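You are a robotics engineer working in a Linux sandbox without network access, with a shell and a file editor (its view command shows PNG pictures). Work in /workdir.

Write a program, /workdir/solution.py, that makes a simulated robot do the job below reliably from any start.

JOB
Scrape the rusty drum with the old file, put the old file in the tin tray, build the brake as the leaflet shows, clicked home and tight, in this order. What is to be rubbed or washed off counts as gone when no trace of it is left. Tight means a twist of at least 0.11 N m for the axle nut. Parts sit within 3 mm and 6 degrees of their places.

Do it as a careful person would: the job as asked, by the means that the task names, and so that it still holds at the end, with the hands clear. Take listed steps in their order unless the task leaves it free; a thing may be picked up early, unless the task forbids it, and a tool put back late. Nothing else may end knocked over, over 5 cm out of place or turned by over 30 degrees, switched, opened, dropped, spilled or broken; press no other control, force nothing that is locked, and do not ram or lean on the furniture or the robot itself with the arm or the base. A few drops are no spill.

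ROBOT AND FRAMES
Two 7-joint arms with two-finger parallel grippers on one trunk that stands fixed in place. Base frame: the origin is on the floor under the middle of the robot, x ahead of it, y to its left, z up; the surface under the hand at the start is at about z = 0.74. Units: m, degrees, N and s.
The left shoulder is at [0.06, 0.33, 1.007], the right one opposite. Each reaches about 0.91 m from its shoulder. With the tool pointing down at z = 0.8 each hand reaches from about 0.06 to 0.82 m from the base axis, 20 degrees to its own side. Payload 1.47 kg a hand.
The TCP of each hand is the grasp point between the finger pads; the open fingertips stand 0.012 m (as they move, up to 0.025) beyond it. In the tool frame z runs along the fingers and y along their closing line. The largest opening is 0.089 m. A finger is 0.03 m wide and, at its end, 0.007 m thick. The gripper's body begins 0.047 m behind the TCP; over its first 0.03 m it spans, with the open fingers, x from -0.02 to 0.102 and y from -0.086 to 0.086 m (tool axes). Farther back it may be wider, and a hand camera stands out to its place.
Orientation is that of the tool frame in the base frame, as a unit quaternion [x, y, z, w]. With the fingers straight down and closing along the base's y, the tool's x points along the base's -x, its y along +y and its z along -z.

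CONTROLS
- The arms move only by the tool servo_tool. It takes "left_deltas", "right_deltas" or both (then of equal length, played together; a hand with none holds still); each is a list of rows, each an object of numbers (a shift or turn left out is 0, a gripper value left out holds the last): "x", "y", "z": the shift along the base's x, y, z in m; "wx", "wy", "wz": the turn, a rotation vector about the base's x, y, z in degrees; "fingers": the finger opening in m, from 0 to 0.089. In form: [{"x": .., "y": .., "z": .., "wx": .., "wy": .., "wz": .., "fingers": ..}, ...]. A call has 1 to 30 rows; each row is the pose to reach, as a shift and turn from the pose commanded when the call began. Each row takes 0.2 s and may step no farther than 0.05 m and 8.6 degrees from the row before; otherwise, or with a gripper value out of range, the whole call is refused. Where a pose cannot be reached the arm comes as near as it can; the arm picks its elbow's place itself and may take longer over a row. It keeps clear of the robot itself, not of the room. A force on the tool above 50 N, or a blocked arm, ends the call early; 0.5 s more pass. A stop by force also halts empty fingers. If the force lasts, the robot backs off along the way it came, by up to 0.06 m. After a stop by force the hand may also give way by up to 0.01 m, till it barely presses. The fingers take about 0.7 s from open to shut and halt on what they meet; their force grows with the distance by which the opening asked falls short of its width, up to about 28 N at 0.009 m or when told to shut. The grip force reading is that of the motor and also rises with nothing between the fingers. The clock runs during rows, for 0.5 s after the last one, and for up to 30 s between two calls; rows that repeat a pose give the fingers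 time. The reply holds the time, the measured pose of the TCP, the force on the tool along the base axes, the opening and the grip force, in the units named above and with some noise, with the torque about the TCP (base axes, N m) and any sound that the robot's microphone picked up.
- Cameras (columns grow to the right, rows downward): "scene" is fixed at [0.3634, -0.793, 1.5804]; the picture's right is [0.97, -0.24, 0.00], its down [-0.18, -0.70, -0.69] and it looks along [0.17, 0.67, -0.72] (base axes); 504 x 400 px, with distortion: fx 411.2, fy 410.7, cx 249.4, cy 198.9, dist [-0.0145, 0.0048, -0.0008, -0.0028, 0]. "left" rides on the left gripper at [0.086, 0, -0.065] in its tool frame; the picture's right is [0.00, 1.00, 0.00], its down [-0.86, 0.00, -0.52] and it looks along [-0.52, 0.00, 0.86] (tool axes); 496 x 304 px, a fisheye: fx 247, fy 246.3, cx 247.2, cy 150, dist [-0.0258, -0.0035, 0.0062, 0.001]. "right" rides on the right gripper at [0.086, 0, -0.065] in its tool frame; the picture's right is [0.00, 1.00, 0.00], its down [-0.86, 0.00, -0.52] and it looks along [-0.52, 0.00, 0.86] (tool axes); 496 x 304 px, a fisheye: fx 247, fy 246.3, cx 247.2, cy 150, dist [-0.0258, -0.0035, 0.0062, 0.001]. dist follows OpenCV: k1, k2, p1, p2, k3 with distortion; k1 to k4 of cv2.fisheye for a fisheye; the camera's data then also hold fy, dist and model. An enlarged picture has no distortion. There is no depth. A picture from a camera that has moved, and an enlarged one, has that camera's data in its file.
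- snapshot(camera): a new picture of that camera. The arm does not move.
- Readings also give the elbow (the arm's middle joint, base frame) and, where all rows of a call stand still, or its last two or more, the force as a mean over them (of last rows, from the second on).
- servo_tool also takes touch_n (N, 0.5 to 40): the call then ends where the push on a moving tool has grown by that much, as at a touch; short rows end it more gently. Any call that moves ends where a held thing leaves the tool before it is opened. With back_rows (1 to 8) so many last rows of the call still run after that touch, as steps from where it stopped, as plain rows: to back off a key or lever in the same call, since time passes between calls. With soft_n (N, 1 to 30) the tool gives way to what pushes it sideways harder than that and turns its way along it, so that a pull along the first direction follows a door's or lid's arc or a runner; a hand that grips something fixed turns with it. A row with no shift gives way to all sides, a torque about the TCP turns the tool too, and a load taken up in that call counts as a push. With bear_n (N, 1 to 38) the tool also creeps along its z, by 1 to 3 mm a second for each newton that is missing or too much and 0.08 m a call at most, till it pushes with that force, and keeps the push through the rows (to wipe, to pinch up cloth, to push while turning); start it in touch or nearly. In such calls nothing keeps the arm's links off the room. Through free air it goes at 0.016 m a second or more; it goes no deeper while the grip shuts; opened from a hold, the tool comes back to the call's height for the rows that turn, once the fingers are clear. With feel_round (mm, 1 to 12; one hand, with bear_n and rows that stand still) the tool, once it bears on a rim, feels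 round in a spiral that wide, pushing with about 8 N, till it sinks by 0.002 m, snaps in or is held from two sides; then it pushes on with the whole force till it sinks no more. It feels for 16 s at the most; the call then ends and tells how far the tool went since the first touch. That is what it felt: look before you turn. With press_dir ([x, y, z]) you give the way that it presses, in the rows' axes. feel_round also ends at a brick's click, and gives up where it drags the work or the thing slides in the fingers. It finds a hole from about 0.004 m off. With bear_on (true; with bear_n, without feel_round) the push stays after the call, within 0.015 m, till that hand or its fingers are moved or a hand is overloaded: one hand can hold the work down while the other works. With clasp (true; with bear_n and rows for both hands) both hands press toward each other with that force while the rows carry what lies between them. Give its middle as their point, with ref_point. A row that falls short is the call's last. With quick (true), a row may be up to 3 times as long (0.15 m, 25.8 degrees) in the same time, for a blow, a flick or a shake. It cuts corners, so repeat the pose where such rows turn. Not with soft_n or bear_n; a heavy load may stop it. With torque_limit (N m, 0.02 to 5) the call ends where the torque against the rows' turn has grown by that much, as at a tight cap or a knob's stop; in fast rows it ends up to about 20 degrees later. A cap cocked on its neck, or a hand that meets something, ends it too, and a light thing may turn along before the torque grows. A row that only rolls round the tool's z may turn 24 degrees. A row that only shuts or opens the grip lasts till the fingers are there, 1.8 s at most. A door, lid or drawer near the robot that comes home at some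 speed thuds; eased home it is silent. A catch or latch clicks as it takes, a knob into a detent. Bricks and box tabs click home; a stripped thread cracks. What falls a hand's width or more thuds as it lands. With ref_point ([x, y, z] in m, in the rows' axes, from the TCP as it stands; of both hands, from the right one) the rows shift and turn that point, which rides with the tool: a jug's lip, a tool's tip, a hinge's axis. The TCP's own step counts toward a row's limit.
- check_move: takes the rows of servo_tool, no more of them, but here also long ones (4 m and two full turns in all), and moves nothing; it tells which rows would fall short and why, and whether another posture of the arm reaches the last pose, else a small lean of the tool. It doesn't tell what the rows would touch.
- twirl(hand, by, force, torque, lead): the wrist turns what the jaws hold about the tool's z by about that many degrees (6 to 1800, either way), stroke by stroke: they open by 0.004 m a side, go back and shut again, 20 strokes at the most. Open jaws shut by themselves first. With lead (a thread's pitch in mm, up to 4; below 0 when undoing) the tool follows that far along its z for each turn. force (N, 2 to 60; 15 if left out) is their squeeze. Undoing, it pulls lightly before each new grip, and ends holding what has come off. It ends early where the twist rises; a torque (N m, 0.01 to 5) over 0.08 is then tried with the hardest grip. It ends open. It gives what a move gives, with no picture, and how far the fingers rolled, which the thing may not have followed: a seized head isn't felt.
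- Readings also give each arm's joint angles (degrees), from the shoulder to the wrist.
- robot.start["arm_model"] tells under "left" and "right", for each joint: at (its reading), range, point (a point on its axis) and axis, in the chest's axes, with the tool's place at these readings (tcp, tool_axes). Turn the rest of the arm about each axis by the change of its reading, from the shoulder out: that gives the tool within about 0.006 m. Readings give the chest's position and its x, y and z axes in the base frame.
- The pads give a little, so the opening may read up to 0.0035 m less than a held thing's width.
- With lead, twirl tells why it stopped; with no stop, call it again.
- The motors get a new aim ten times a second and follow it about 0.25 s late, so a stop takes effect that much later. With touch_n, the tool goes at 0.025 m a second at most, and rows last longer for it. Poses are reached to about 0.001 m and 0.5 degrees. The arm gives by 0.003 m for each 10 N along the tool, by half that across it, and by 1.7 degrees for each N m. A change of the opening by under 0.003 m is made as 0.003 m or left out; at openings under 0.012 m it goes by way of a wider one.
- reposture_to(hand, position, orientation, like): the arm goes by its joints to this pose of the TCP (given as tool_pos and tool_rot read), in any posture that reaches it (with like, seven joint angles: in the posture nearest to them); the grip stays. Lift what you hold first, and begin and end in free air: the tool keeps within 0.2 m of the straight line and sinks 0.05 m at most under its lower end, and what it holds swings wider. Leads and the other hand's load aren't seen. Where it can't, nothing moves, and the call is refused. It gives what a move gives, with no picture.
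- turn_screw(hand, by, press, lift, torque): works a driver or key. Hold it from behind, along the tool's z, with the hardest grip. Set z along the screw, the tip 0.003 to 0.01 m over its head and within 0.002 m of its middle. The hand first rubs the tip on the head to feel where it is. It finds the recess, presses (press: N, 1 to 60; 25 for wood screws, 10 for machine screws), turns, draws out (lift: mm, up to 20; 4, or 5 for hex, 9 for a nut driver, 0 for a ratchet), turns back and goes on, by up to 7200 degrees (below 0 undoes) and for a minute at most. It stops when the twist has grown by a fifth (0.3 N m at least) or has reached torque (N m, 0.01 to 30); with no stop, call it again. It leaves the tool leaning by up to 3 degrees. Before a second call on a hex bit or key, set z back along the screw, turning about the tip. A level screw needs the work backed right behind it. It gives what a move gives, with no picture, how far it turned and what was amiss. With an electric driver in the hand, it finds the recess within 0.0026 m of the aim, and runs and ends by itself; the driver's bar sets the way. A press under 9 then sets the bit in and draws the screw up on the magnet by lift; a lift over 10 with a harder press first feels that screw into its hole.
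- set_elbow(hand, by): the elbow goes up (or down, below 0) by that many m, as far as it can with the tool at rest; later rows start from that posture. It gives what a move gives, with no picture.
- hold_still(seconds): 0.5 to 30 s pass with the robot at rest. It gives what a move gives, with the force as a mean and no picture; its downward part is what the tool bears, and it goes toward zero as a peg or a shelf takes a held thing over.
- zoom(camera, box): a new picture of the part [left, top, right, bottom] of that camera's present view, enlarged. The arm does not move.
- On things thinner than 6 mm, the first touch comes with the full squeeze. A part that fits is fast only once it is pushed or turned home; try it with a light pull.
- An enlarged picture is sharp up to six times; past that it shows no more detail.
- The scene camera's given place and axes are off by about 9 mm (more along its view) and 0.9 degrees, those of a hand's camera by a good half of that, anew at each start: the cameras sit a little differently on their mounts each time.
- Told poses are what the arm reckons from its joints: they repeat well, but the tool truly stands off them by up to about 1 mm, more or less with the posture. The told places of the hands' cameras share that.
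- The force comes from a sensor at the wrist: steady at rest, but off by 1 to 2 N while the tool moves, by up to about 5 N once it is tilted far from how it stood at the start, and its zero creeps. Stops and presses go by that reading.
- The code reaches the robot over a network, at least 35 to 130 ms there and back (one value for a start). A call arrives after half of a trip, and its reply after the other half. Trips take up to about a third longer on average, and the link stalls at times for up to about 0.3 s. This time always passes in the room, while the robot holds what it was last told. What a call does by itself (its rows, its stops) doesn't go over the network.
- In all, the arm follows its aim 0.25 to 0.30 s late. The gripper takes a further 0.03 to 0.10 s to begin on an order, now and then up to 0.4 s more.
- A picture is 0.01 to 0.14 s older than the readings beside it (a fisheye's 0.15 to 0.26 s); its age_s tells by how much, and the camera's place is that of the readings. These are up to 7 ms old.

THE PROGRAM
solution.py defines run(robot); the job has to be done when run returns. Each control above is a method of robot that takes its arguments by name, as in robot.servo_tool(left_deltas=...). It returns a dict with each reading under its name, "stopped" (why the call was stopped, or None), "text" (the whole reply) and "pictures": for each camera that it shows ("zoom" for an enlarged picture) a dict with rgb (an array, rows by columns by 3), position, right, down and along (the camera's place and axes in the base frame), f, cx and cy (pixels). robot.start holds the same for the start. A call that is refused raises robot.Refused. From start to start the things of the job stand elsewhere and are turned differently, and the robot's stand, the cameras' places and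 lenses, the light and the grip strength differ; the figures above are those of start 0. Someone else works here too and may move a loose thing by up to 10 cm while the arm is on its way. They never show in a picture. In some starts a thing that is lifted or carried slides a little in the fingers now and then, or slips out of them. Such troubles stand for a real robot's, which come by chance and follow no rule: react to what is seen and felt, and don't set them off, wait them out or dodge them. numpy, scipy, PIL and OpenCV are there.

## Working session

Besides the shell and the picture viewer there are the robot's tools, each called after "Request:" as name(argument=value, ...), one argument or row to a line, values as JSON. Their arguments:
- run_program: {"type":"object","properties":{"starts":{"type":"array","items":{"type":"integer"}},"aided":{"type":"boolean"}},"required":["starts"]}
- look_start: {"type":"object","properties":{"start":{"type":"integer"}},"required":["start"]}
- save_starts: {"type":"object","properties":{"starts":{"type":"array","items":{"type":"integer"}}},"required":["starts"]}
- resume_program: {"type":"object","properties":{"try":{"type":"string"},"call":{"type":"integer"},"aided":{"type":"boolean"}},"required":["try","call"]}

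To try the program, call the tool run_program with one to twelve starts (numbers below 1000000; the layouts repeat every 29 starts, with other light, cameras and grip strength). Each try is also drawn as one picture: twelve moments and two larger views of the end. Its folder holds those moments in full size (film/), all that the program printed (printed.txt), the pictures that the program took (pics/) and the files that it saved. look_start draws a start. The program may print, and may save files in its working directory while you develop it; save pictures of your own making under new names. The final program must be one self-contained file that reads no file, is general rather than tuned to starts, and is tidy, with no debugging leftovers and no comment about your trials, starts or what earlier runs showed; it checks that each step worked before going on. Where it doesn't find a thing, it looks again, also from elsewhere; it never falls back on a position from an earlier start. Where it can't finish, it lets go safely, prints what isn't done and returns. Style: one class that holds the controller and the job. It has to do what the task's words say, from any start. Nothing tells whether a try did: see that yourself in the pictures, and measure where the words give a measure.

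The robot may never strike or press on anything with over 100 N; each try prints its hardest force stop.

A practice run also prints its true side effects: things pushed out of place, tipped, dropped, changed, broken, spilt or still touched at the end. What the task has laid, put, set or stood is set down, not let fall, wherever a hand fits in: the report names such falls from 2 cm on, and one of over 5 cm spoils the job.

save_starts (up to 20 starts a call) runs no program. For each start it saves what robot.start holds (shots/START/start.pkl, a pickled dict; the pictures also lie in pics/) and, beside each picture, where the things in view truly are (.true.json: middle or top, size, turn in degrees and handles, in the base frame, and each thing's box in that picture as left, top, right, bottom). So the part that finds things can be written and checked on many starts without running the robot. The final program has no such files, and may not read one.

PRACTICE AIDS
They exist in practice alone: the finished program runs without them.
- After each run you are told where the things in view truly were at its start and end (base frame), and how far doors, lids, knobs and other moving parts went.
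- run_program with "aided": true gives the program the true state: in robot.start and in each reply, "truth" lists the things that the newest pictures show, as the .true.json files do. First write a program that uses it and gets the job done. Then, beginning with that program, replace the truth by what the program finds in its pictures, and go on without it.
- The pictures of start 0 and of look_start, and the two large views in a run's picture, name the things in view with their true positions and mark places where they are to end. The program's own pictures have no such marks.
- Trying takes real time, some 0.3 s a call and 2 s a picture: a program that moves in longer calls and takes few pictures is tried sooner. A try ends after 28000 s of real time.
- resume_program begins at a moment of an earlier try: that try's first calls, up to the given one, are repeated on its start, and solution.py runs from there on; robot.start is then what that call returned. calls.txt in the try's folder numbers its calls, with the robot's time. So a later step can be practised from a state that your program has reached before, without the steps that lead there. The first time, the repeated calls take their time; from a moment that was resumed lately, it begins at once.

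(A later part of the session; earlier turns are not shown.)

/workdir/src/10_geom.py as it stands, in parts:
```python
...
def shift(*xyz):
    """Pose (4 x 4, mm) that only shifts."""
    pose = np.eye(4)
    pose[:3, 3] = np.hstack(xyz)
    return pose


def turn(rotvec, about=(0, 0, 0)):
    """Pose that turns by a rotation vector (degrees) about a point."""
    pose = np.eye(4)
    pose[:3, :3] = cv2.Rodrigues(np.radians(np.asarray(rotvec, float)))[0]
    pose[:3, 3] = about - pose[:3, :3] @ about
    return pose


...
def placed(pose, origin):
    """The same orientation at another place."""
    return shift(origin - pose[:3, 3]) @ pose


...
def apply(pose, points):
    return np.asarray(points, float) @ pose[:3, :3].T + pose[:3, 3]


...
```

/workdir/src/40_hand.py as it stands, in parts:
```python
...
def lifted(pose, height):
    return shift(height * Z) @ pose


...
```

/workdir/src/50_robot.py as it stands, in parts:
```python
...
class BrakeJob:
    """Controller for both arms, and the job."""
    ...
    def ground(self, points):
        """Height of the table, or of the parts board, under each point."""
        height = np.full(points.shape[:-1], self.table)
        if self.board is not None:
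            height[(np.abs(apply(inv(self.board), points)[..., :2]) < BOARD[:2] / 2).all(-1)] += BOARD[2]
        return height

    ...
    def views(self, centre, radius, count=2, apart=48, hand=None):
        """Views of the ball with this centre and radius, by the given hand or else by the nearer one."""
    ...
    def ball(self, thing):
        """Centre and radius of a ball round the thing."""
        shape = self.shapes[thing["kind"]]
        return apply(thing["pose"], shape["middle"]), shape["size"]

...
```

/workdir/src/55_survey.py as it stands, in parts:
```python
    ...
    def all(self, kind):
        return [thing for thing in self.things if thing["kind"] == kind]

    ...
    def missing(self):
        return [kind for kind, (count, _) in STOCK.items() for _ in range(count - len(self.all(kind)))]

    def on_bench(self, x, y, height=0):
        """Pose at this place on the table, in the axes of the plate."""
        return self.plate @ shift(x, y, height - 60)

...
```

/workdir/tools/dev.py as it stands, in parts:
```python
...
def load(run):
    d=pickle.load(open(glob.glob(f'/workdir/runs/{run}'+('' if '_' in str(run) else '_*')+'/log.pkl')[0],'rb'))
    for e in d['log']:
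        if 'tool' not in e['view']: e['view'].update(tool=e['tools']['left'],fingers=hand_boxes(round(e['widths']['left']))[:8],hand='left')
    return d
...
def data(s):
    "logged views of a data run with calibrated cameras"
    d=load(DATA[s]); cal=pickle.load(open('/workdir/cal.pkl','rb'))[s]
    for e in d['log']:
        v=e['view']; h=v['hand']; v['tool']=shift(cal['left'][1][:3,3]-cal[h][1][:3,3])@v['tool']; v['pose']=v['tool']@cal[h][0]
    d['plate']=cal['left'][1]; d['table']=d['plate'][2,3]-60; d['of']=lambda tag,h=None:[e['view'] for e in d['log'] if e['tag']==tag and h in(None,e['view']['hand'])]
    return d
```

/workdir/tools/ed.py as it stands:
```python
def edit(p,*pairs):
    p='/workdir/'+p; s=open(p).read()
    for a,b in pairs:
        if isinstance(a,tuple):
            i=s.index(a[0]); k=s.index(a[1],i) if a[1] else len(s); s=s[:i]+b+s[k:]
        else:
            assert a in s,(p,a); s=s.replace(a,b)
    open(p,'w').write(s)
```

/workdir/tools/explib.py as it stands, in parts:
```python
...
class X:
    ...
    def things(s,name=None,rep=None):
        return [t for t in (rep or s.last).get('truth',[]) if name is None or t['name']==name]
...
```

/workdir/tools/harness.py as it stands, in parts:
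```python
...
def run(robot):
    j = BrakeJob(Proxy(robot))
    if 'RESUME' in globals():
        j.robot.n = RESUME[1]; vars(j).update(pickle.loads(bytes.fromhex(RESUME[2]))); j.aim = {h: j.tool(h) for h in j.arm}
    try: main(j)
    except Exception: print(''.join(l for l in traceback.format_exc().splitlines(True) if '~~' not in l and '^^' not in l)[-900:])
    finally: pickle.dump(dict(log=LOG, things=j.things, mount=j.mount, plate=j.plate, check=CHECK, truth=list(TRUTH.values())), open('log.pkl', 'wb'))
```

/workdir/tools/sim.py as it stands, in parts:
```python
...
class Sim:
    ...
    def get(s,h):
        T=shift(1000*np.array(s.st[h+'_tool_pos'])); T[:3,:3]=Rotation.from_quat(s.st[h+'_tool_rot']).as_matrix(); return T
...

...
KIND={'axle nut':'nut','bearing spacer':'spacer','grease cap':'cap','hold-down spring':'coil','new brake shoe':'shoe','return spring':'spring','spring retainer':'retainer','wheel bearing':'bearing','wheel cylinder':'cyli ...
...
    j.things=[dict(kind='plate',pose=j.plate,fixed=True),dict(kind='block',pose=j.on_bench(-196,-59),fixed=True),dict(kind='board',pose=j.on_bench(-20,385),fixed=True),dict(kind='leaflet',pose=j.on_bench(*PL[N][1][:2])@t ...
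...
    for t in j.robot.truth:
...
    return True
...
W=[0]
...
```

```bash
        raise Trouble("the " + kind + " could not be turned the right way")
E
cat > src/62_scrape.py <<'E'

    # ------------------------------------------------------------ scraping

    def take_file(self):
        """Gets the file into the right hand, nearly in line with the fingers; the left hand offers it by the blade."""
        (file,), grasps = self.all("file"), self.grasps("file")
        if self.load["right"] is file:
            return file
        by_handle = [(0, spin @ file_grip(25)) for spin in grasps["spins"]]
        by_blade = [(cost, grip) for cost, grip in zip(grasps["cost"], grasps["tool"])
                    if grip[0, 3] > 20 and abs(grip[0, 2]) < 0.1]
        for hand, takes in ("left", by_handle), ("right", by_blade):
            gives = self.ranked("file", self.options(hand, "file", file["pose"], self.obstacles(file), 9), 200)
            _, give, take, pose = self.passing("file", hand, gives, takes)
            if pose is not None:
                break
        else:
            raise Trouble("there is no way to take the file")
        self.pick(hand, file, *give[1:])
        self.hand_over(hand, take[1], pose)
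        if hand == "right":
            _, _, take, pose = self.passing("file", "left", [take], by_handle)
            self.hand_over("left", take[1], pose)
        return file

    def scrape_sector(self, drum, azimuth, rounds):
        """Rubs the file's end to and fro over one sector of the drum's floor."""
        hand, file = "right", self.load["right"]

        def holding(yaw, point):
            return placed(downward(yaw, -36), point) @ shift(-apply(file["held"], FILE_END))

        def floor():
            return apply(drum["pose"], 41.5 * Z)

        aside = np.tile(np.arange(-30, 31, 10), 2)
        yaws = azimuth + aside + np.repeat((-90, 90), len(aside) // 2)
        paths = [[holding(yaw, floor() + 76 * compass(azimuth + side) + height * Z) for side in (-29, 29) for height in (0, 70)]
                 for yaw in yaws]
        yaw = yaws[self.choose("reach into the drum", hand, paths, (aside / 12) ** 2, hand_boxes(24), self.obstacles(file), 20)]
        start = 57 * compass(azimuth)
        self.travel(hand, holding(yaw, floor() + start + 72 * Z))
        self.check_load(hand)
        pose, borne = self.glance(hand, drum, (1, 1, 0.1, 0.01, 0.01, 0.1))
        if borne is not None and borne < 0.45:
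            raise Surprise("the drum is not where it was")
        self.align(hand, holding(yaw, floor() + start + 50 * Z))
        free = self.force(hand)
        self.move(hand, holding(yaw, floor() + start - 14 * Z), touch_n=2)
        eye, end = apply(self.tool(hand), self.mount[hand][:3, 3]), apply(self.tool(hand) @ file["held"], FILE_END)
        if abs(end[2] - floor()[2]) > 12:
            self.rise(hand, 70)
            raise Surprise("the file does not reach the drum's floor")
        end = eye + (end - eye) * (floor() - eye)[2] / (end - eye)[2]
        self.press(hand, 12)
        base, track = self.aim[hand], floor() + strokes(azimuth, yaw, rounds) - end
        for first in range(0, len(track), 30):
            level = lifted(base, (self.aim[hand] - base)[2, 3])
            self.follow({hand: [shift(point) @ level for point in track[first:first + 30]]}, bear_n=12, press_dir=[0, 0, -1])
            self.check_hold(hand)
            if (self.tool(hand) - base)[2, 3] < -8:
                break
        self.unload(hand, free)
        self.follow({hand: between(self.aim[hand], holding(yaw, floor() + start + 72 * Z), 15)})

    def rusty_sectors(self, drum):
        """The sectors of the drum's floor that still show rust."""
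        views = self.screened(self.views(apply(drum["pose"], 41.5 * Z), 95, 3, 22, "right"), drum)
        azimuths = rust_left(self.shapes["drum"], drum["pose"], views)
        return [sector for sector in SECTORS if (np.abs(wrap(azimuths - sector)) < 24).any()]

    def scrape_drum(self):
        self.take_file()
        drum = self.examine_big("drum", 115, 0)
        for _ in range(4):
            while self.rusty:
                self.scrape_sector(drum, self.rusty[0], 5)
                self.rusty.pop(0)
            self.rusty = self.rusty_sectors(drum)
            if not self.rusty:
                return
        print("There may be a trace of rust left.")

    def stow_file(self):
        """Lays the file in the tray; it swings in the fingers till it lies flat."""
        hand, file = "right", self.take_file()
        tray = self.examine_big("tray", 170, 6)
        ways = [(tray["pose"] @ shift(16 * Z) @ turn(yaw * Z), slant) for yaw in (0, 180) for slant in (38, 46, 54)]
        paths = [[lifted(pose @ file_grip(slant), height) for height in (2, 90)] for pose, slant in ways]
        pose, slant = ways[self.choose("reach the tray", hand, paths, np.array([slant / 8 for _, slant in ways]),
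                                       hand_boxes(34), self.obstacles(file))]
        self.travel(hand, lifted(pose @ file_grip(slant), 115))
        self.check_load(hand)
        slid = apply(inv(file["held"]), (-8, 0, 16.5)) - apply(file_grip(slant), (-8, 0, 16.5))
        tool = pose @ shift(slid[0], 0, 0) @ file_grip(slant)
        self.move(hand, lifted(tool, 90))
        self.move(hand, lifted(tool, -4), touch_n=5)
        if (self.tool(hand) - tool)[2, 3] > 8:
            self.rise(hand, 100)
            raise Surprise("the file does not go into the tray")
        self.let_go(hand, 10)
        self.rise(hand, 60)
        file["pose"] = pose
        if not self.examine(file) or (np.abs(apply(inv(tray["pose"]) @ file["pose"], [FILE_END, -FILE_END])) > (147, 42, 24)).any():
            self.forget(file)
            raise Surprise("the file does not lie in the tray")
        file["fixed"] = tray["fixed"] = True
E
cat > src/66_drum.py <<'E'

    # ------------------------------------------------------------ moving the drum
    # It is too heavy for one hand, so it is dragged and tipped over on the table, and only carried with both.

    def clearance(self, drum, centres):
        """How far the drum's rim stays from everything else when it stands at each of these centres."""
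        points = self.obstacles(drum)
        return KDTree(points[points[:, 2] < self.table + 80, :2]).query(np.array(centres)[..., :2])[0] - 97.5

    def grab(self, hand, drum, grip, width, back=45):
        """Takes hold of the drum with this grip, on a part of it that is this thick."""
        self.fingers(hand, opened(width, 14))
        self.travel(hand, drawn_back(drum["pose"] @ grip, back))
        pose, borne = self.glance(hand, drum, (1.5, 1.5, 0.5, 0.5, 0.5, 1))
        tool = (pose if borne is not None and borne > 0.5 else drum["pose"]) @ grip
        self.align(hand, drawn_back(tool, back - 10))
        self.reach(hand, tool)
        self.fingers(hand, 0)
        if abs(self.width(hand) - width) > 3.5:
            self.release(hand, width)
            raise Surprise("the drum is not held")

    def release(self, hand, width, back=55):
        self.fingers(hand, opened(width, 14))
        self.follow({hand: between(self.aim[hand], drawn_back(self.aim[hand], back), 15)})

    def drag_drum(self, goal):
        """Draws the drum by its hub to the goal, a pose on the table, and turns a stud toward the goal's x."""
        hand = "right"
        for _ in range(5):
            drum = self.examine_big("drum", 115, 0)
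            pose, level = drum["pose"], 35.5 if drum["pose"][2, 2] < 0 else 47.5
            way, spin = (goal - pose)[:3, 3] * [1, 1, 0], wrap(heading(goal[:3, 0]) - heading(pose[:3, 0]), 90)
            if norm(way) < 5 and abs(spin) < 3:
                return drum
            bends = [np.zeros(3)] if norm(way) > 2 * abs(spin) else list(max(25, abs(spin)) * compass(np.arange(0, 360, 30)))
            bend = max(bends, key=lambda bend: self.clearance(drum, pose[:3, 3] + way / 2 + bend))
            count = int(max(norm(way) + 2 * norm(bend), 3 * abs(spin)) / 6) + 4
            moves = np.array([shift((way + 3 * unit(way)) * k + bend * np.sin(np.pi * k)) @ turn(spin * k * Z, pose[:3, 3])
                              for k in np.linspace(0, 1, count)])
            angles = grid(heading(pose[:3, 0]) + np.arange(0, 360, 15), (0, 10, 20))
            tools = [placed(downward(yaw, pitch), np.r_[pose[:2, 3], 0]) @ shift(0, 0, 12 - fingertip(52)) for yaw, pitch in angles]
            tools = [lifted(tool, self.table + level - apply(tool, corners_of(hand_boxes(52)[:1]))[:, 2].min()) for tool in tools]
            fair = [self.room(tool, hand_boxes(66), self.obstacles(), 2) > 1 for tool in tools]
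            paths = [[drawn_back(tool, 45), *(moves[[0, count // 2, -1]] @ tool)] for tool in tools]
            tool = tools[self.choose("drag the drum", hand, paths, np.where(fair, angles[:, 1] / 5, np.inf), hand_boxes(66),
                                     self.obstacles(drum))]
            self.grab(hand, drum, inv(pose) @ tool, 52)
            tool, free = self.aim[hand], self.force(hand)
            self.follow({hand: [lifted(tool, 2.5), *(lifted(move @ tool, 5) for move in moves), *[moves[-1] @ tool] * 2]})
            self.unload(hand, free)
            self.release(hand, 52)
            drum["pose"] = moves[-1] @ pose
        raise Trouble("the drum could not be put in place")

    def tipping(self, drum, foot):
        """The grips on rim, side stud and top stud by which the drum is tipped over from this pose on the table."""
        poses, points = foot @ roll_over(), self.obstacles(drum)
        rims = [inv(OPEN_UP) @ placed(downward(90, pitch), (-93.5, 0, 60 + pitch / 4)) for pitch in (0, 10, 20)]
        rim = rims[self.choose("tip the drum", "right", [poses[:85:21] @ grip for grip in rims], np.arange(3.0),
                               hand_boxes(22), points)]
        out = Y * np.sign(apply(inv(poses[84]), self.arm["left"]["shoulder"])[1])
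        outward = heading(apply(poses[84], STUD * out) - self.arm["left"]["shoulder"])
        sides = [stud_grip(out, unit(compass(outward + yaw) - slope * Z) @ poses[84, :3, :3], side)
                 for yaw, slope, side in grid((0, 15, 30), (0.35, 0.5, 0.7), (-1, 1))]
        side = sides[self.choose("steady the drum", "left", [[drawn_back(poses[84] @ grip, back) for back in (0, 55)] for grip in sides],
                                 0, hand_boxes(24), np.vstack([points, apply(poses[84], self.shapes["drum"]["skin"])]))]
        top = stud_grip(-X, turn(-48 * Y)[:3, :3] @ -Z, -1)
        self.choose("lower the drum", "right", [poses[84::24] @ top], 0, hand_boxes(24), points)
        return poses, rim, side, top

    def turn_drum(self):
        """Turns the drum studs up: the right hand tips it on edge, the left one steadies it, the right one lowers it."""
        (drum,) = self.all("drum")
        if drum["pose"][2, 2] > 0:
            return
        feet = [self.on_bench(x, -240) @ turn(yaw * Z) for x, yaw in grid(np.arange(-20, 101, 10), (-90, -82, -98))]
        gaps = [self.clearance(drum, apply(foot, grid(spaced(0, 170, 20), [0], [0]))).min() for foot in feet]
        drum = self.drag_drum(feet[np.argmax(np.minimum(gaps, 22) - np.arange(len(feet)) / 10)])
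        spin = wrap(heading(drum["pose"][:3, 0]) + 90, 90) - 90
        poses, rim, side, top = self.tipping(drum, shift(drum["pose"][:2, 3], self.table) @ turn(spin * Z))
        drum["pose"] = poses[0]
        self.grab("right", drum, rim, 7.3)
        poses = self.aim["right"] @ inv(poses[0] @ rim) @ poses
        path = [lifted(poses[tilt] @ rim, -np.interp(tilt, (20, 50), (0.5, 2.5))) for tilt in (*range(2, 40, 2), *range(42, 85, 3))]
        self.follow({"right": path})
        drum["pose"] = poses[84]
        try:
            self.grab("left", drum, side, 9.4, 55)
        except Trouble:
            self.follow({"right": path[::-1]})
            self.release("right", 7.3)
            drum["pose"] = poses[0]
            raise
        self.release("right", 7.3)
        self.grab("right", drum, top, 9.4)
        self.release("left", 9.4, 90)
        off = shift((self.aim["right"] - poses[84] @ top)[:2, 3], 0)
        self.follow({"right": [off @ pose @ top for pose in poses[87::3]] + [lifted(off @ poses[180] @ top, -2)] * 2})
        self.release("right", 9.4)
        drum["pose"] = off @ poses[180]
        self.park("left")
        self.examine_big("drum", 115, 0)

    def carrying(self, drum, start, goal):
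        """Grips on opposite studs by which both hands can carry the drum from start to goal, and their cost."""
        poses, options = np.array([start, lifted(start, 175), lifted(goal, 112), goal]), {}
        points = np.vstack([self.obstacles(drum), apply(start, self.shapes["drum"]["skin"])])
        for hand, out in ("left", Y), ("right", -Y):
            grips = [stud_grip(out, turn(yaw * Z)[:3, :3] @ unit(-out * slope - Z), 1)
                     for yaw, slope in grid(np.arange(-60, 61, 15), (0.5, 0.75, 1, 1.3))]
            paths = [[drawn_back(start @ grip, 45), *(poses @ grip), drawn_back(goal @ grip, 45)] for grip in grips]
            options[hand] = [(cost, grips[i]) for cost, i in self.easiest(hand, paths, 0, hand_boxes(24), points)]
        pairs = sorted(((one + other, dict(left=left, right=right)) for one, left in options["left"]
                        for other, right in options["right"]), key=lambda pair: pair[0])
        return next(((cost, grips) for cost, grips in pairs
                     if all(hands_apart(drawn_back(grips["left"], one), 24, drawn_back(grips["right"], other), 24) > 8
                            for one, other in ((0, 0), (0, 45), (45, 0)))), (np.inf, None))

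    def mount_drum(self, place):
        """Brings the drum next to the plate, lifts it by two studs and lowers it over the spindle."""
        self.turn_drum()
        (drum,), goal = self.all("drum"), self.plate @ place
        spots = [self.on_bench(*radius * compass(way)[:2]) for radius, way in grid((212, 225), np.arange(-130, -69, 10))]
        spots = [spot for spot in spots
                 if self.clearance(drum, np.linspace(drum["pose"][:3, 3], spot[:3, 3], 12)[3:]).min() > 8]
        cost, spot = min(((self.carrying(drum, spot, goal)[0], spot) for spot in spots), key=lambda option: option[0],
                         default=(np.inf, None))
        if not np.isfinite(cost):
            raise Trouble("there is no way to lift the drum")
        drum = self.drag_drum(spot)
        start = drum["pose"] = drum["pose"] @ turn((wrap(heading(drum["pose"][:3, 0]), 90) - heading(drum["pose"][:3, 0])) * Z)
        goal = placed(start, goal[:3, 3])
        grips = self.carrying(drum, start, goal)[1]
        if grips is None:
            raise Trouble("there is no way to lift the drum")
        for hand, grip in grips.items():
            self.grab(hand, drum, grip, 9.4)
        grips = {hand: inv(start) @ self.aim[hand] for hand in grips}
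        free = sum(self.force(hand) for hand in grips)

        def carry(*poses, step=20, **options):
            ways = [pose for a, b in zip((drum["pose"], *poses), poses) for pose in between(a, b, step)]
            stopped = self.follow({hand: [pose @ grip for pose in ways + ways[-1:]] for hand, grip in grips.items()}, **options)
            drum["pose"] = placed(poses[-1], np.mean([apply(self.aim[hand], inv(grip)[:3, 3]) for hand, grip in grips.items()], 0))
            return stopped

        def short():
            return np.mean([apply(self.tool(hand), inv(grip)[:3, 3])[2] for hand, grip in grips.items()]) - goal[2, 3]

        carry(lifted(start, 15), step=3)
        carry(lifted(start, 175), lifted(goal, 112), lifted(goal, 96))
        self.rest()
        seen = [self.glance(hand, drum, (2, 2, 2, 1, 1, 1), span=5) for hand in grips]
        if max(borne or 0 for _, borne in seen) > 0.5:
            miss = np.mean([(pose - drum["pose"])[:3, 3] for pose, borne in seen if (borne or 0) > 0.5], 0)
            goal = shift(-miss * [1, 1, 0]) @ goal
        carry(lifted(goal, 96), lifted(goal, 60), step=8)
        offsets, lowest = [], np.inf
        while True:
            carry(placed(drum["pose"], np.r_[drum["pose"][:2, 3], goal[2, 3] - 1]), step=4, touch_n=7)
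            if short() < lowest - 2:
                centre, lowest = drum["pose"][:3, 3].copy(), short()
                offsets = [radius * compass(way) for radius, way in grid((1.2, 2.4), (0, 180, 90, 270, 45, 225, 135, 315))]
            if short() < 3.5 or not offsets:
                break
            carry(shift(centre + offsets.pop(0) + Z - drum["pose"][:3, 3]) @ drum["pose"])
        seated = short() < 3.5
        if not seated:
            carry(lifted(goal, 112), lifted(start, 175), lifted(start, 10))
            carry(start, step=3)
        else:
            carry(lifted(drum["pose"], -8), step=1)
        for hand in grips:
            self.unload(hand, free / 2)
        for hand in grips:
            self.release(hand, 9.4)
        drum["pose"] = self.plate @ place @ turn(heading(start[:3, 0]) * Z) if seated else start
        if not seated:
            raise Surprise("the drum does not go on")
        drum["fixed"] = True
E
cat > /tmp/e.py <<'E'
exec(open('/workdir/tools/ed.py').read())
edit('src/40_hand.py',('''OPEN_UP = shift''','''def strokes(azimuth, yaw, rounds):
    """Way of the file's end over a sector of the drum's floor, clear of hub and wall, when the file leans toward yaw."""
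    way = []
    for share, count in zip(np.linspace(0, 1, 4), (5, 5, 6, 7)):
        out = compass(azimuth + np.linspace(-29, 29, count))
        lean = out @ compass(yaw)
        reach = 10 * np.sqrt(1 - lean ** 2) + 2 * np.abs(lean)
        inner, outer = 28.5 + reach + 8 * np.maximum(-lean, 0), 86.5 - reach - 11 * np.maximum(lean, 0)
        arc = out * (inner + share * (outer - inner))[:, None]
        way += [arc[0]] + [*arc[1:], *arc[-2::-1]] * rounds
    return np.array(way)


FILE_END, SECTORS = 125 * X, np.arange(8) * 45 + 22.5
OPEN_UP = shift'''))
edit('src/50_robot.py',('self.clicks = 0\n','self.clicks, self.rusty = 0, [SECTORS[-1], *SECTORS]\n'))
s=open('/workdir/src/30_vision.py').read()
open('/workdir/src/30_vision.py','w').write(s+'''

def rust_left(shape, pose, views):
    """The azimuths at which the drum's floor is redder than bare iron."""
    return np.zeros(0)
''')
edit('src/70_brake.py',
 (('        points, boxes, options = self.obstacles(thing)','        clicks, height ='),'''        points, options = self.obstacles(thing), []
        for hand, arm in self.arm.items():
            outward, angles = heading(point - arm["shoulder"]), grid((0, 7, 14, 21), np.arange(-150, 151, 15))
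            tools = np.array([placed(turn(lean * compass(outward - 90)) @ downward(outward + yaw), point)
                              @ shift(0, 0, -fingertip(opening)) for lean, yaw in angles])
            paths = [[tool, lifted(tool, 30)] for tool in tools]
            options += [(cost, hand, tools[i]) for cost, i in islice(self.easiest(
                hand, paths, angles[:, 0] / 4 + 10 * np.abs(tools[:, 2, 0]), hand_boxes(opening), points), 1)]
        if not options:
            raise Trouble("the " + thing["kind"] + " cannot be reached to press it")
        _, hand, tool = min(options, key=lambda option: option[0])
'''),
 (('    def mount_part(self','    def attempt(self'),'''    def mount_part(self, kind, place, height):
        """Fetches a part, seats it and makes sure that it is home."""
        hand, goal = self.fetch(kind, self.plate @ place)
        thing, clicks = self.load[hand], self.clicks
        if not any(self.seat(hand, goal, height) for _ in range(2)):
            raise Surprise("the " + kind + " does not go in")
        thing["pose"] = goal
        pose, borne = self.glance(hand, thing, (1, 1, 1, 1, 1, 1))
        home = borne is None or borne > 0.45 and norm(apply(pose, self.shapes[kind]["middle"]) - self.ball(thing)[0]) < 3.5
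        if kind in SNAPS:
            home = self.clicks > clicks or home and self.poke(thing, np.r_[goal[:2, 3], self.span(thing)[1] + 1.4], SNAPS[kind])
        if not home and kind not in UNSURE:
            thing["doubtful"] = True
            if not self.examine(thing, 15):
                self.forget(thing)
            raise Surprise("the " + kind + " is not home")
        thing["fixed"] = True

    def recover(self):
        """Empties the hands after a surprise, but for the file, and looks at everything anew."""
        self.rest(1)
        for hand, thing in self.load.items():
            self.aim[hand] = self.tool(hand)
            if thing is not None and not self.holds(hand):
                self.load[hand] = None
                self.forget(thing)
            if self.load[hand] is None:
                self.fingers(hand, opened(self.width(hand)))
            if self.above(self.aim[hand], self.bulk(hand)) < 120:
                self.rise(hand, 50)
        for hand, thing in self.load.items():
            if thing is not None and (hand, thing["kind"]) != ("right", "file"):
                self.park(OTHER[hand])
                self.put_aside(hand)
        self.survey()

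'''))
edit('src/00_head.py',('from functools import cache\n','from functools import cache\nfrom itertools import islice\n'))
edit('src/40_hand.py',('SNAPS = dict(','UNSURE = ("spring", "bearing", "cap")\nSNAPS = dict('))
edit('tools/harness.py',("FIELDS = ('things', 'plate', 'board', 'table', 'mount', 'bias')","FIELDS = ('things', 'plate', 'board', 'table', 'mount', 'bias', 'load', 'rusty')"),
 ("tap('set_down', lambda j, r, first, h, pose: say(j, h, 'set down'))","tap('set_down', lambda j, r, first, h, *a, **k: say(j, h, 'set down'))\ntap('examine_big', lambda j, r, first, kind, *a: (mark(first, kind, r['pose'], 'big'), print('   [%d]' % first, kind, apply(inv(j.plate), r['pose'][:3, 3]), 'yaw %.1f' % heading(r['pose'][:3, 0]))))\ntap('grab', lambda j, r, first, h, *a: say(j, h, 'grabbed', j.aim[h]))\ntap('scrape_sector', lambda j, r, first, d, az, n: print('#%d t%.0f scraped' % (j.robot.n, j.state['time']), az, apply(j.load['right']['held'], FILE_END), j.width('right')))"))
E
python3 /tmp/e.py
cat > a2.py <<'E'
def main(j):
    first=RESUME[0] if 'RESUME' in globals() else None
    if first is None: j.find_plate(); j.survey(); checkpoint(j,'s')
    if first in (None,'s'):
        j.attempt(j.take_file); checkpoint(j,'f')
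    if first in (None,'s','f'):
        j.rusty_sectors(j.examine_big('drum',115,0))
        j.attempt(j.scrape_drum); checkpoint(j,'t')
    if first in (None,'s','f','t'):
        j.attempt(j.stow_file); checkpoint(j,'d')
    j.attempt(j.turn_drum); checkpoint(j,'0')
E
tools/build.sh a2.py; cat tools/sim.py | head -50
```

```text
2088 solution.py
"kinematic stand-in for the robot: catches coding and planning errors before a real try"
import sys, pickle, numpy as np
from scipy.spatial.transform import Rotation
g={'__name__':'sol'}; exec(compile(open('/workdir/solution.py').read(),'/workdir/solution.py','exec'),g); globals().update({k:v for k,v in g.items() if not k.startswith('__')})
class Sim:
    class Refused(Exception): pass
    def __init__(s,n):
        s.start=pickle.load(open(f'/workdir/shots/{n}/start.pkl','rb')); s.st={k:v for k,v in s.start.items() if k not in('pictures','arm_model')}; s.st['text']=''
        sys.path.insert(0,'/workdir/tools'); from truth import truth; s.start['truth']=s.st['truth']=truth(n)
        s.arm={h:make_arm(s.start['arm_model'][h],shift(0,0,1007)) for h in('left','right')}
    def get(s,h):
        T=shift(1000*np.array(s.st[h+'_tool_pos'])); T[:3,:3]=Rotation.from_quat(s.st[h+'_tool_rot']).as_matrix(); return T
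    def put(s,h,T):
        s.st[h+'_tool_pos']=(T[:3,3]/1000).tolist(); s.st[h+'_tool_rot']=Rotation.from_matrix(T[:3,:3]).as_quat().tolist(); q=posture(s.arm[h],T,0)
        if q is None: print('SIM: unreachable',h,T[:3,3])
        else: s.st[h+'_joint angles']=q.tolist()
    def servo_tool(s,**kw):
        for h in s.arm:
            rows=kw.get(h+'_deltas')
            if rows:
                assert len(rows)<=30; T=s.get(h); last=T
                for r in rows:
                    N=placed(turn([r.get(k,0) for k in('wx','wy','wz')])@T,T[:3,3]+1000*np.array([r.get(k,0) for k in 'xyz']))
                    assert norm((N-last)[:3,3])<50 and norm(twist(last,N))<8.6,'row too long'; last=N
                    if 'fingers' in r: s.st[h+'_grip_width']=r['fingers']
                s.put(h,last); s.st['time']+=0.2*len(rows)+0.5
        return dict(s.st)
    def reposture_to(s,hand,position,orientation,like):
        T=shift(1000*np.array(position)); T[:3,:3]=Rotation.from_quat(orientation).as_matrix(); s.put(hand,T); s.st['time']+=3; return dict(s.st)
    def hold_still(s,seconds): s.st['time']+=seconds; return dict(s.st)
    def twirl(s,**kw): return dict(s.st)
    def check_move(s,**kw): return dict(s.st)
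    def zoom(s,camera,box): return dict(pictures=dict(zoom=dict(rgb=np.zeros((496,496,3),np.uint8),f=800,cx=248,cy=248)))
_c=BrakeJob.close_on
def _close(j,hand,thing,*a,**k):
    _c(j,hand,thing,*a,**k); j.robot.r.st[hand+'_grip_width']=j.state[hand+'_grip_width']=thing['width']/1000
BrakeJob.close_on=_close
import os; os.chdir('/tmp'); run(Sim(int(sys.argv[1]) if len(sys.argv)>1 else 0))
```

```bash
cd /workdir && cat tools/truth.py
python3 - <<'E'
s=open('/workdir/tools/sim.py').read()
s=s[:s.index('_c=BrakeJob.close_on')]+'''
N=int(sys.argv[1]) if len(sys.argv)>1 else 0
KIND={'axle nut':'nut','bearing spacer':'spacer','grease cap':'cap','hold-down spring':'coil','new brake shoe':'shoe','return spring':'spring','spring retainer':'retainer','wheel bearing':'bearing','wheel cylinder':'cylinder','old file':'file','rusty drum':'drum','tin tray':'tray','tray':'tray'}
PL=pickle.load(open('/workdir/plates.pkl','rb'))
def find_plate(j):
    rng=np.random.default_rng(N); j.plate=shift(*PL[N][0],800); j.table=740.
    j.things=[dict(kind='plate',pose=j.plate,fixed=True),dict(kind='block',pose=j.on_bench(-196,-59),fixed=True),dict(kind='board',pose=j.on_bench(-20,385),fixed=True),dict(kind='leaflet',pose=j.on_bench(*PL[N][1][:2])@turn(PL[N][1][2]*Z))]
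    j.board=j.things[2]['pose']
    for t in j.robot.truth:
        k=KIND.get(t['name'])
        if not k: continue
        c=1000*np.array(t.get('centre',t.get('top'))); R=turn(t['yaw']*Z); up=c[2]-j.ground(c[None])[0]
        if k=='drum': R=R@turn(45*Z)@turn(180*X)
        if k in('spring','cylinder'): R=R@turn(90*Z)@turn((rng.choice([90,-90]) if k=='spring' else 0 if up>12.5 and rng.random()<.7 else rng.choice([86,-86,150]))*Y)
        if k in('nut','cap'): R=R@turn(rng.choice([0,180])*X)
        if k=='spacer' and up<15 or k=='coil' and rng.random()<.5 or k=='cap' and up>22: R=R@turn(90*Y)
        sk=apply(R,j.shapes[k]['skin']); lo,hi=j.shapes[k]['skin'].min(0),j.shapes[k]['skin'].max(0)
        p=c-apply(R,(lo+hi)/2); p[2]=(j.ground(c[None])[0] if k not in('file','drum','tray','shoe') else 740)-sk[:,2].min(); j.things.append(dict(kind=k,pose=placed(R,p)))
    for k in j.missing(): j.things.append(dict(kind=k,pose=j.on_bench(rng.uniform(0,100),rng.uniform(540,600),-j.shapes[k]['skin'][:,2].min())))
BrakeJob.find_plate=find_plate; BrakeJob.survey=lambda j:None
BrakeJob.glance=lambda j,h,t,*a,**k:(t['pose'],0.9)
def examine(j,t,*a):
    n=len(j.views(j.ball(t)[0],max(42,j.ball(t)[1]+14)))
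    if n<2: print('SIM: few views',t['kind'],n)
    return True
BrakeJob.examine=examine
def examine_big(j,k,r,s):
    n=len(j.views(j.ball(j.all(k)[0])[0],r,2,30,'right'))
    if n<2: print('SIM: few views',k,n)
    return j.all(k)[0]
BrakeJob.examine_big=examine_big
BrakeJob.rusty_sectors=lambda j,d:print('rust views',len(j.views(apply(d['pose'],41.5*Z),95,3,22,'right'))) or []
W=[0]
def pre(name,f):
    old=getattr(BrakeJob,name)
    def new(j,*a,**k): f(j,*a,**k); return old(j,*a,**k)
    setattr(BrakeJob,name,new)
pre('close_on',lambda j,h,t,*a:W.__setitem__(0,j.grasps(t['kind'])['width'])); pre('grab',lambda j,h,d,g,w,*a:W.__setitem__(0,w)); pre('poke',lambda j,*a:W.__setitem__(0,0))
_f=BrakeJob.fingers; BrakeJob.fingers=lambda j,h,o:_f(j,h,o or W[0])
def press(j,h,f,*a,**k): j.clicks+=f>=20
BrakeJob.press=press
_m=BrakeJob.move; BrakeJob.move=lambda j,h,goal,*a,**k:_m(j,h,lifted(goal,14) if k.get('touch_n')==2 and j.load[h] and j.load[h]['kind']=='file' else goal,*a,**k)
import os; os.chdir('/tmp'); t0=time.time(); run(Sim(N)); print('cpu %.0f'%(time.time()-t0))
'''
open('/workdir/tools/sim.py','w').write(s)
import pickle,numpy as np
cal=pickle.load(open('/workdir/cal.pkl','rb')); big=pickle.load(open('/workdir/big.pkl','rb'))
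print(type(big), {k:(type(v)) for k,v in list(big.items())[:2]}, big[0] if isinstance(big,dict) else '')
E
```

```text
import json,sys
def truth(s):
    out=[]
    for c in ('scene','left','right'):
        for t in json.load(open(f'/workdir/shots/{s}/pics/000_{c}.true.json'))['things']:
            k=t.get('centre',t.get('top'))
            if not any(o['name']==t['name'] and o.get('centre',o.get('top'))==k for o in out): out.append(t)
    return sorted(out,key=lambda t:t['name'])
if __name__=='__main__':
    import collections
    by=collections.defaultdict(list)
    for s in range(20):
        for t in truth(s): by[t['name']].append((s,t))
    for n,l in by.items():
        if n=='tray': continue
        print('==',n,{tuple(t['size']) for s,t in l})
        print('; '.join('%d:%.2f,%.2f,%.3f y%d t%d'%(s,*t['centre'],t['yaw'],t['tilt']) for s,t in l))Traceback (most recent call last):
  File "<stdin>", line 49, in <module>
AttributeError: 'list' object has no attribute 'items'
```

```bash
cd /workdir; ls; wc -l src/*.py tools/*.py
```

```text
__pycache__
a1.py
a2.py
b1.py
big.pkl
c1.py
c2.py
cal.pkl
cal0.pkl
d1.py
e1.py
e10.py
e11.py
e12.py
e13.py
e2.py
e3.py
e4.py
e5.py
e6.py
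e7.py
e8.py
e9.py
m1.py
m10.py
m11.py
m12.py
m13.py
m14.py
m15.py
m16.py
m17.py
m18.py
m19.py
m2.py
m20.py
m21.py
m22.py
m23.py
m24.py
m25.py
m26.py
m27.py
m28.py
m29.py
m3.py
m30.py
m31.py
m4.py
m5.py
m6.py
m7.py
m8.py
m9.py
pics
poses0.pkl
runs
shots
solution.py
src
start0
tools
view
w0.py
    14 src/00_head.py
    96 src/10_geom.py
   183 src/20_shapes.py
   313 src/30_vision.py
   266 src/40_hand.py
   306 src/50_robot.py
   137 src/55_survey.py
    46 src/58_grasping.py
   218 src/60_handling.py
   107 src/62_scrape.py
   181 src/66_drum.py
   106 src/70_brake.py
    47 tools/dev.py
     8 tools/ed.py
   162 tools/explib.py
   141 tools/geo.py
   104 tools/harness.py
    17 tools/mont.py
     5 tools/resume.py
    15 tools/show.py
    10 tools/showlog.py
    76 tools/sim.py
    17 tools/truth.py
  2575 total
```

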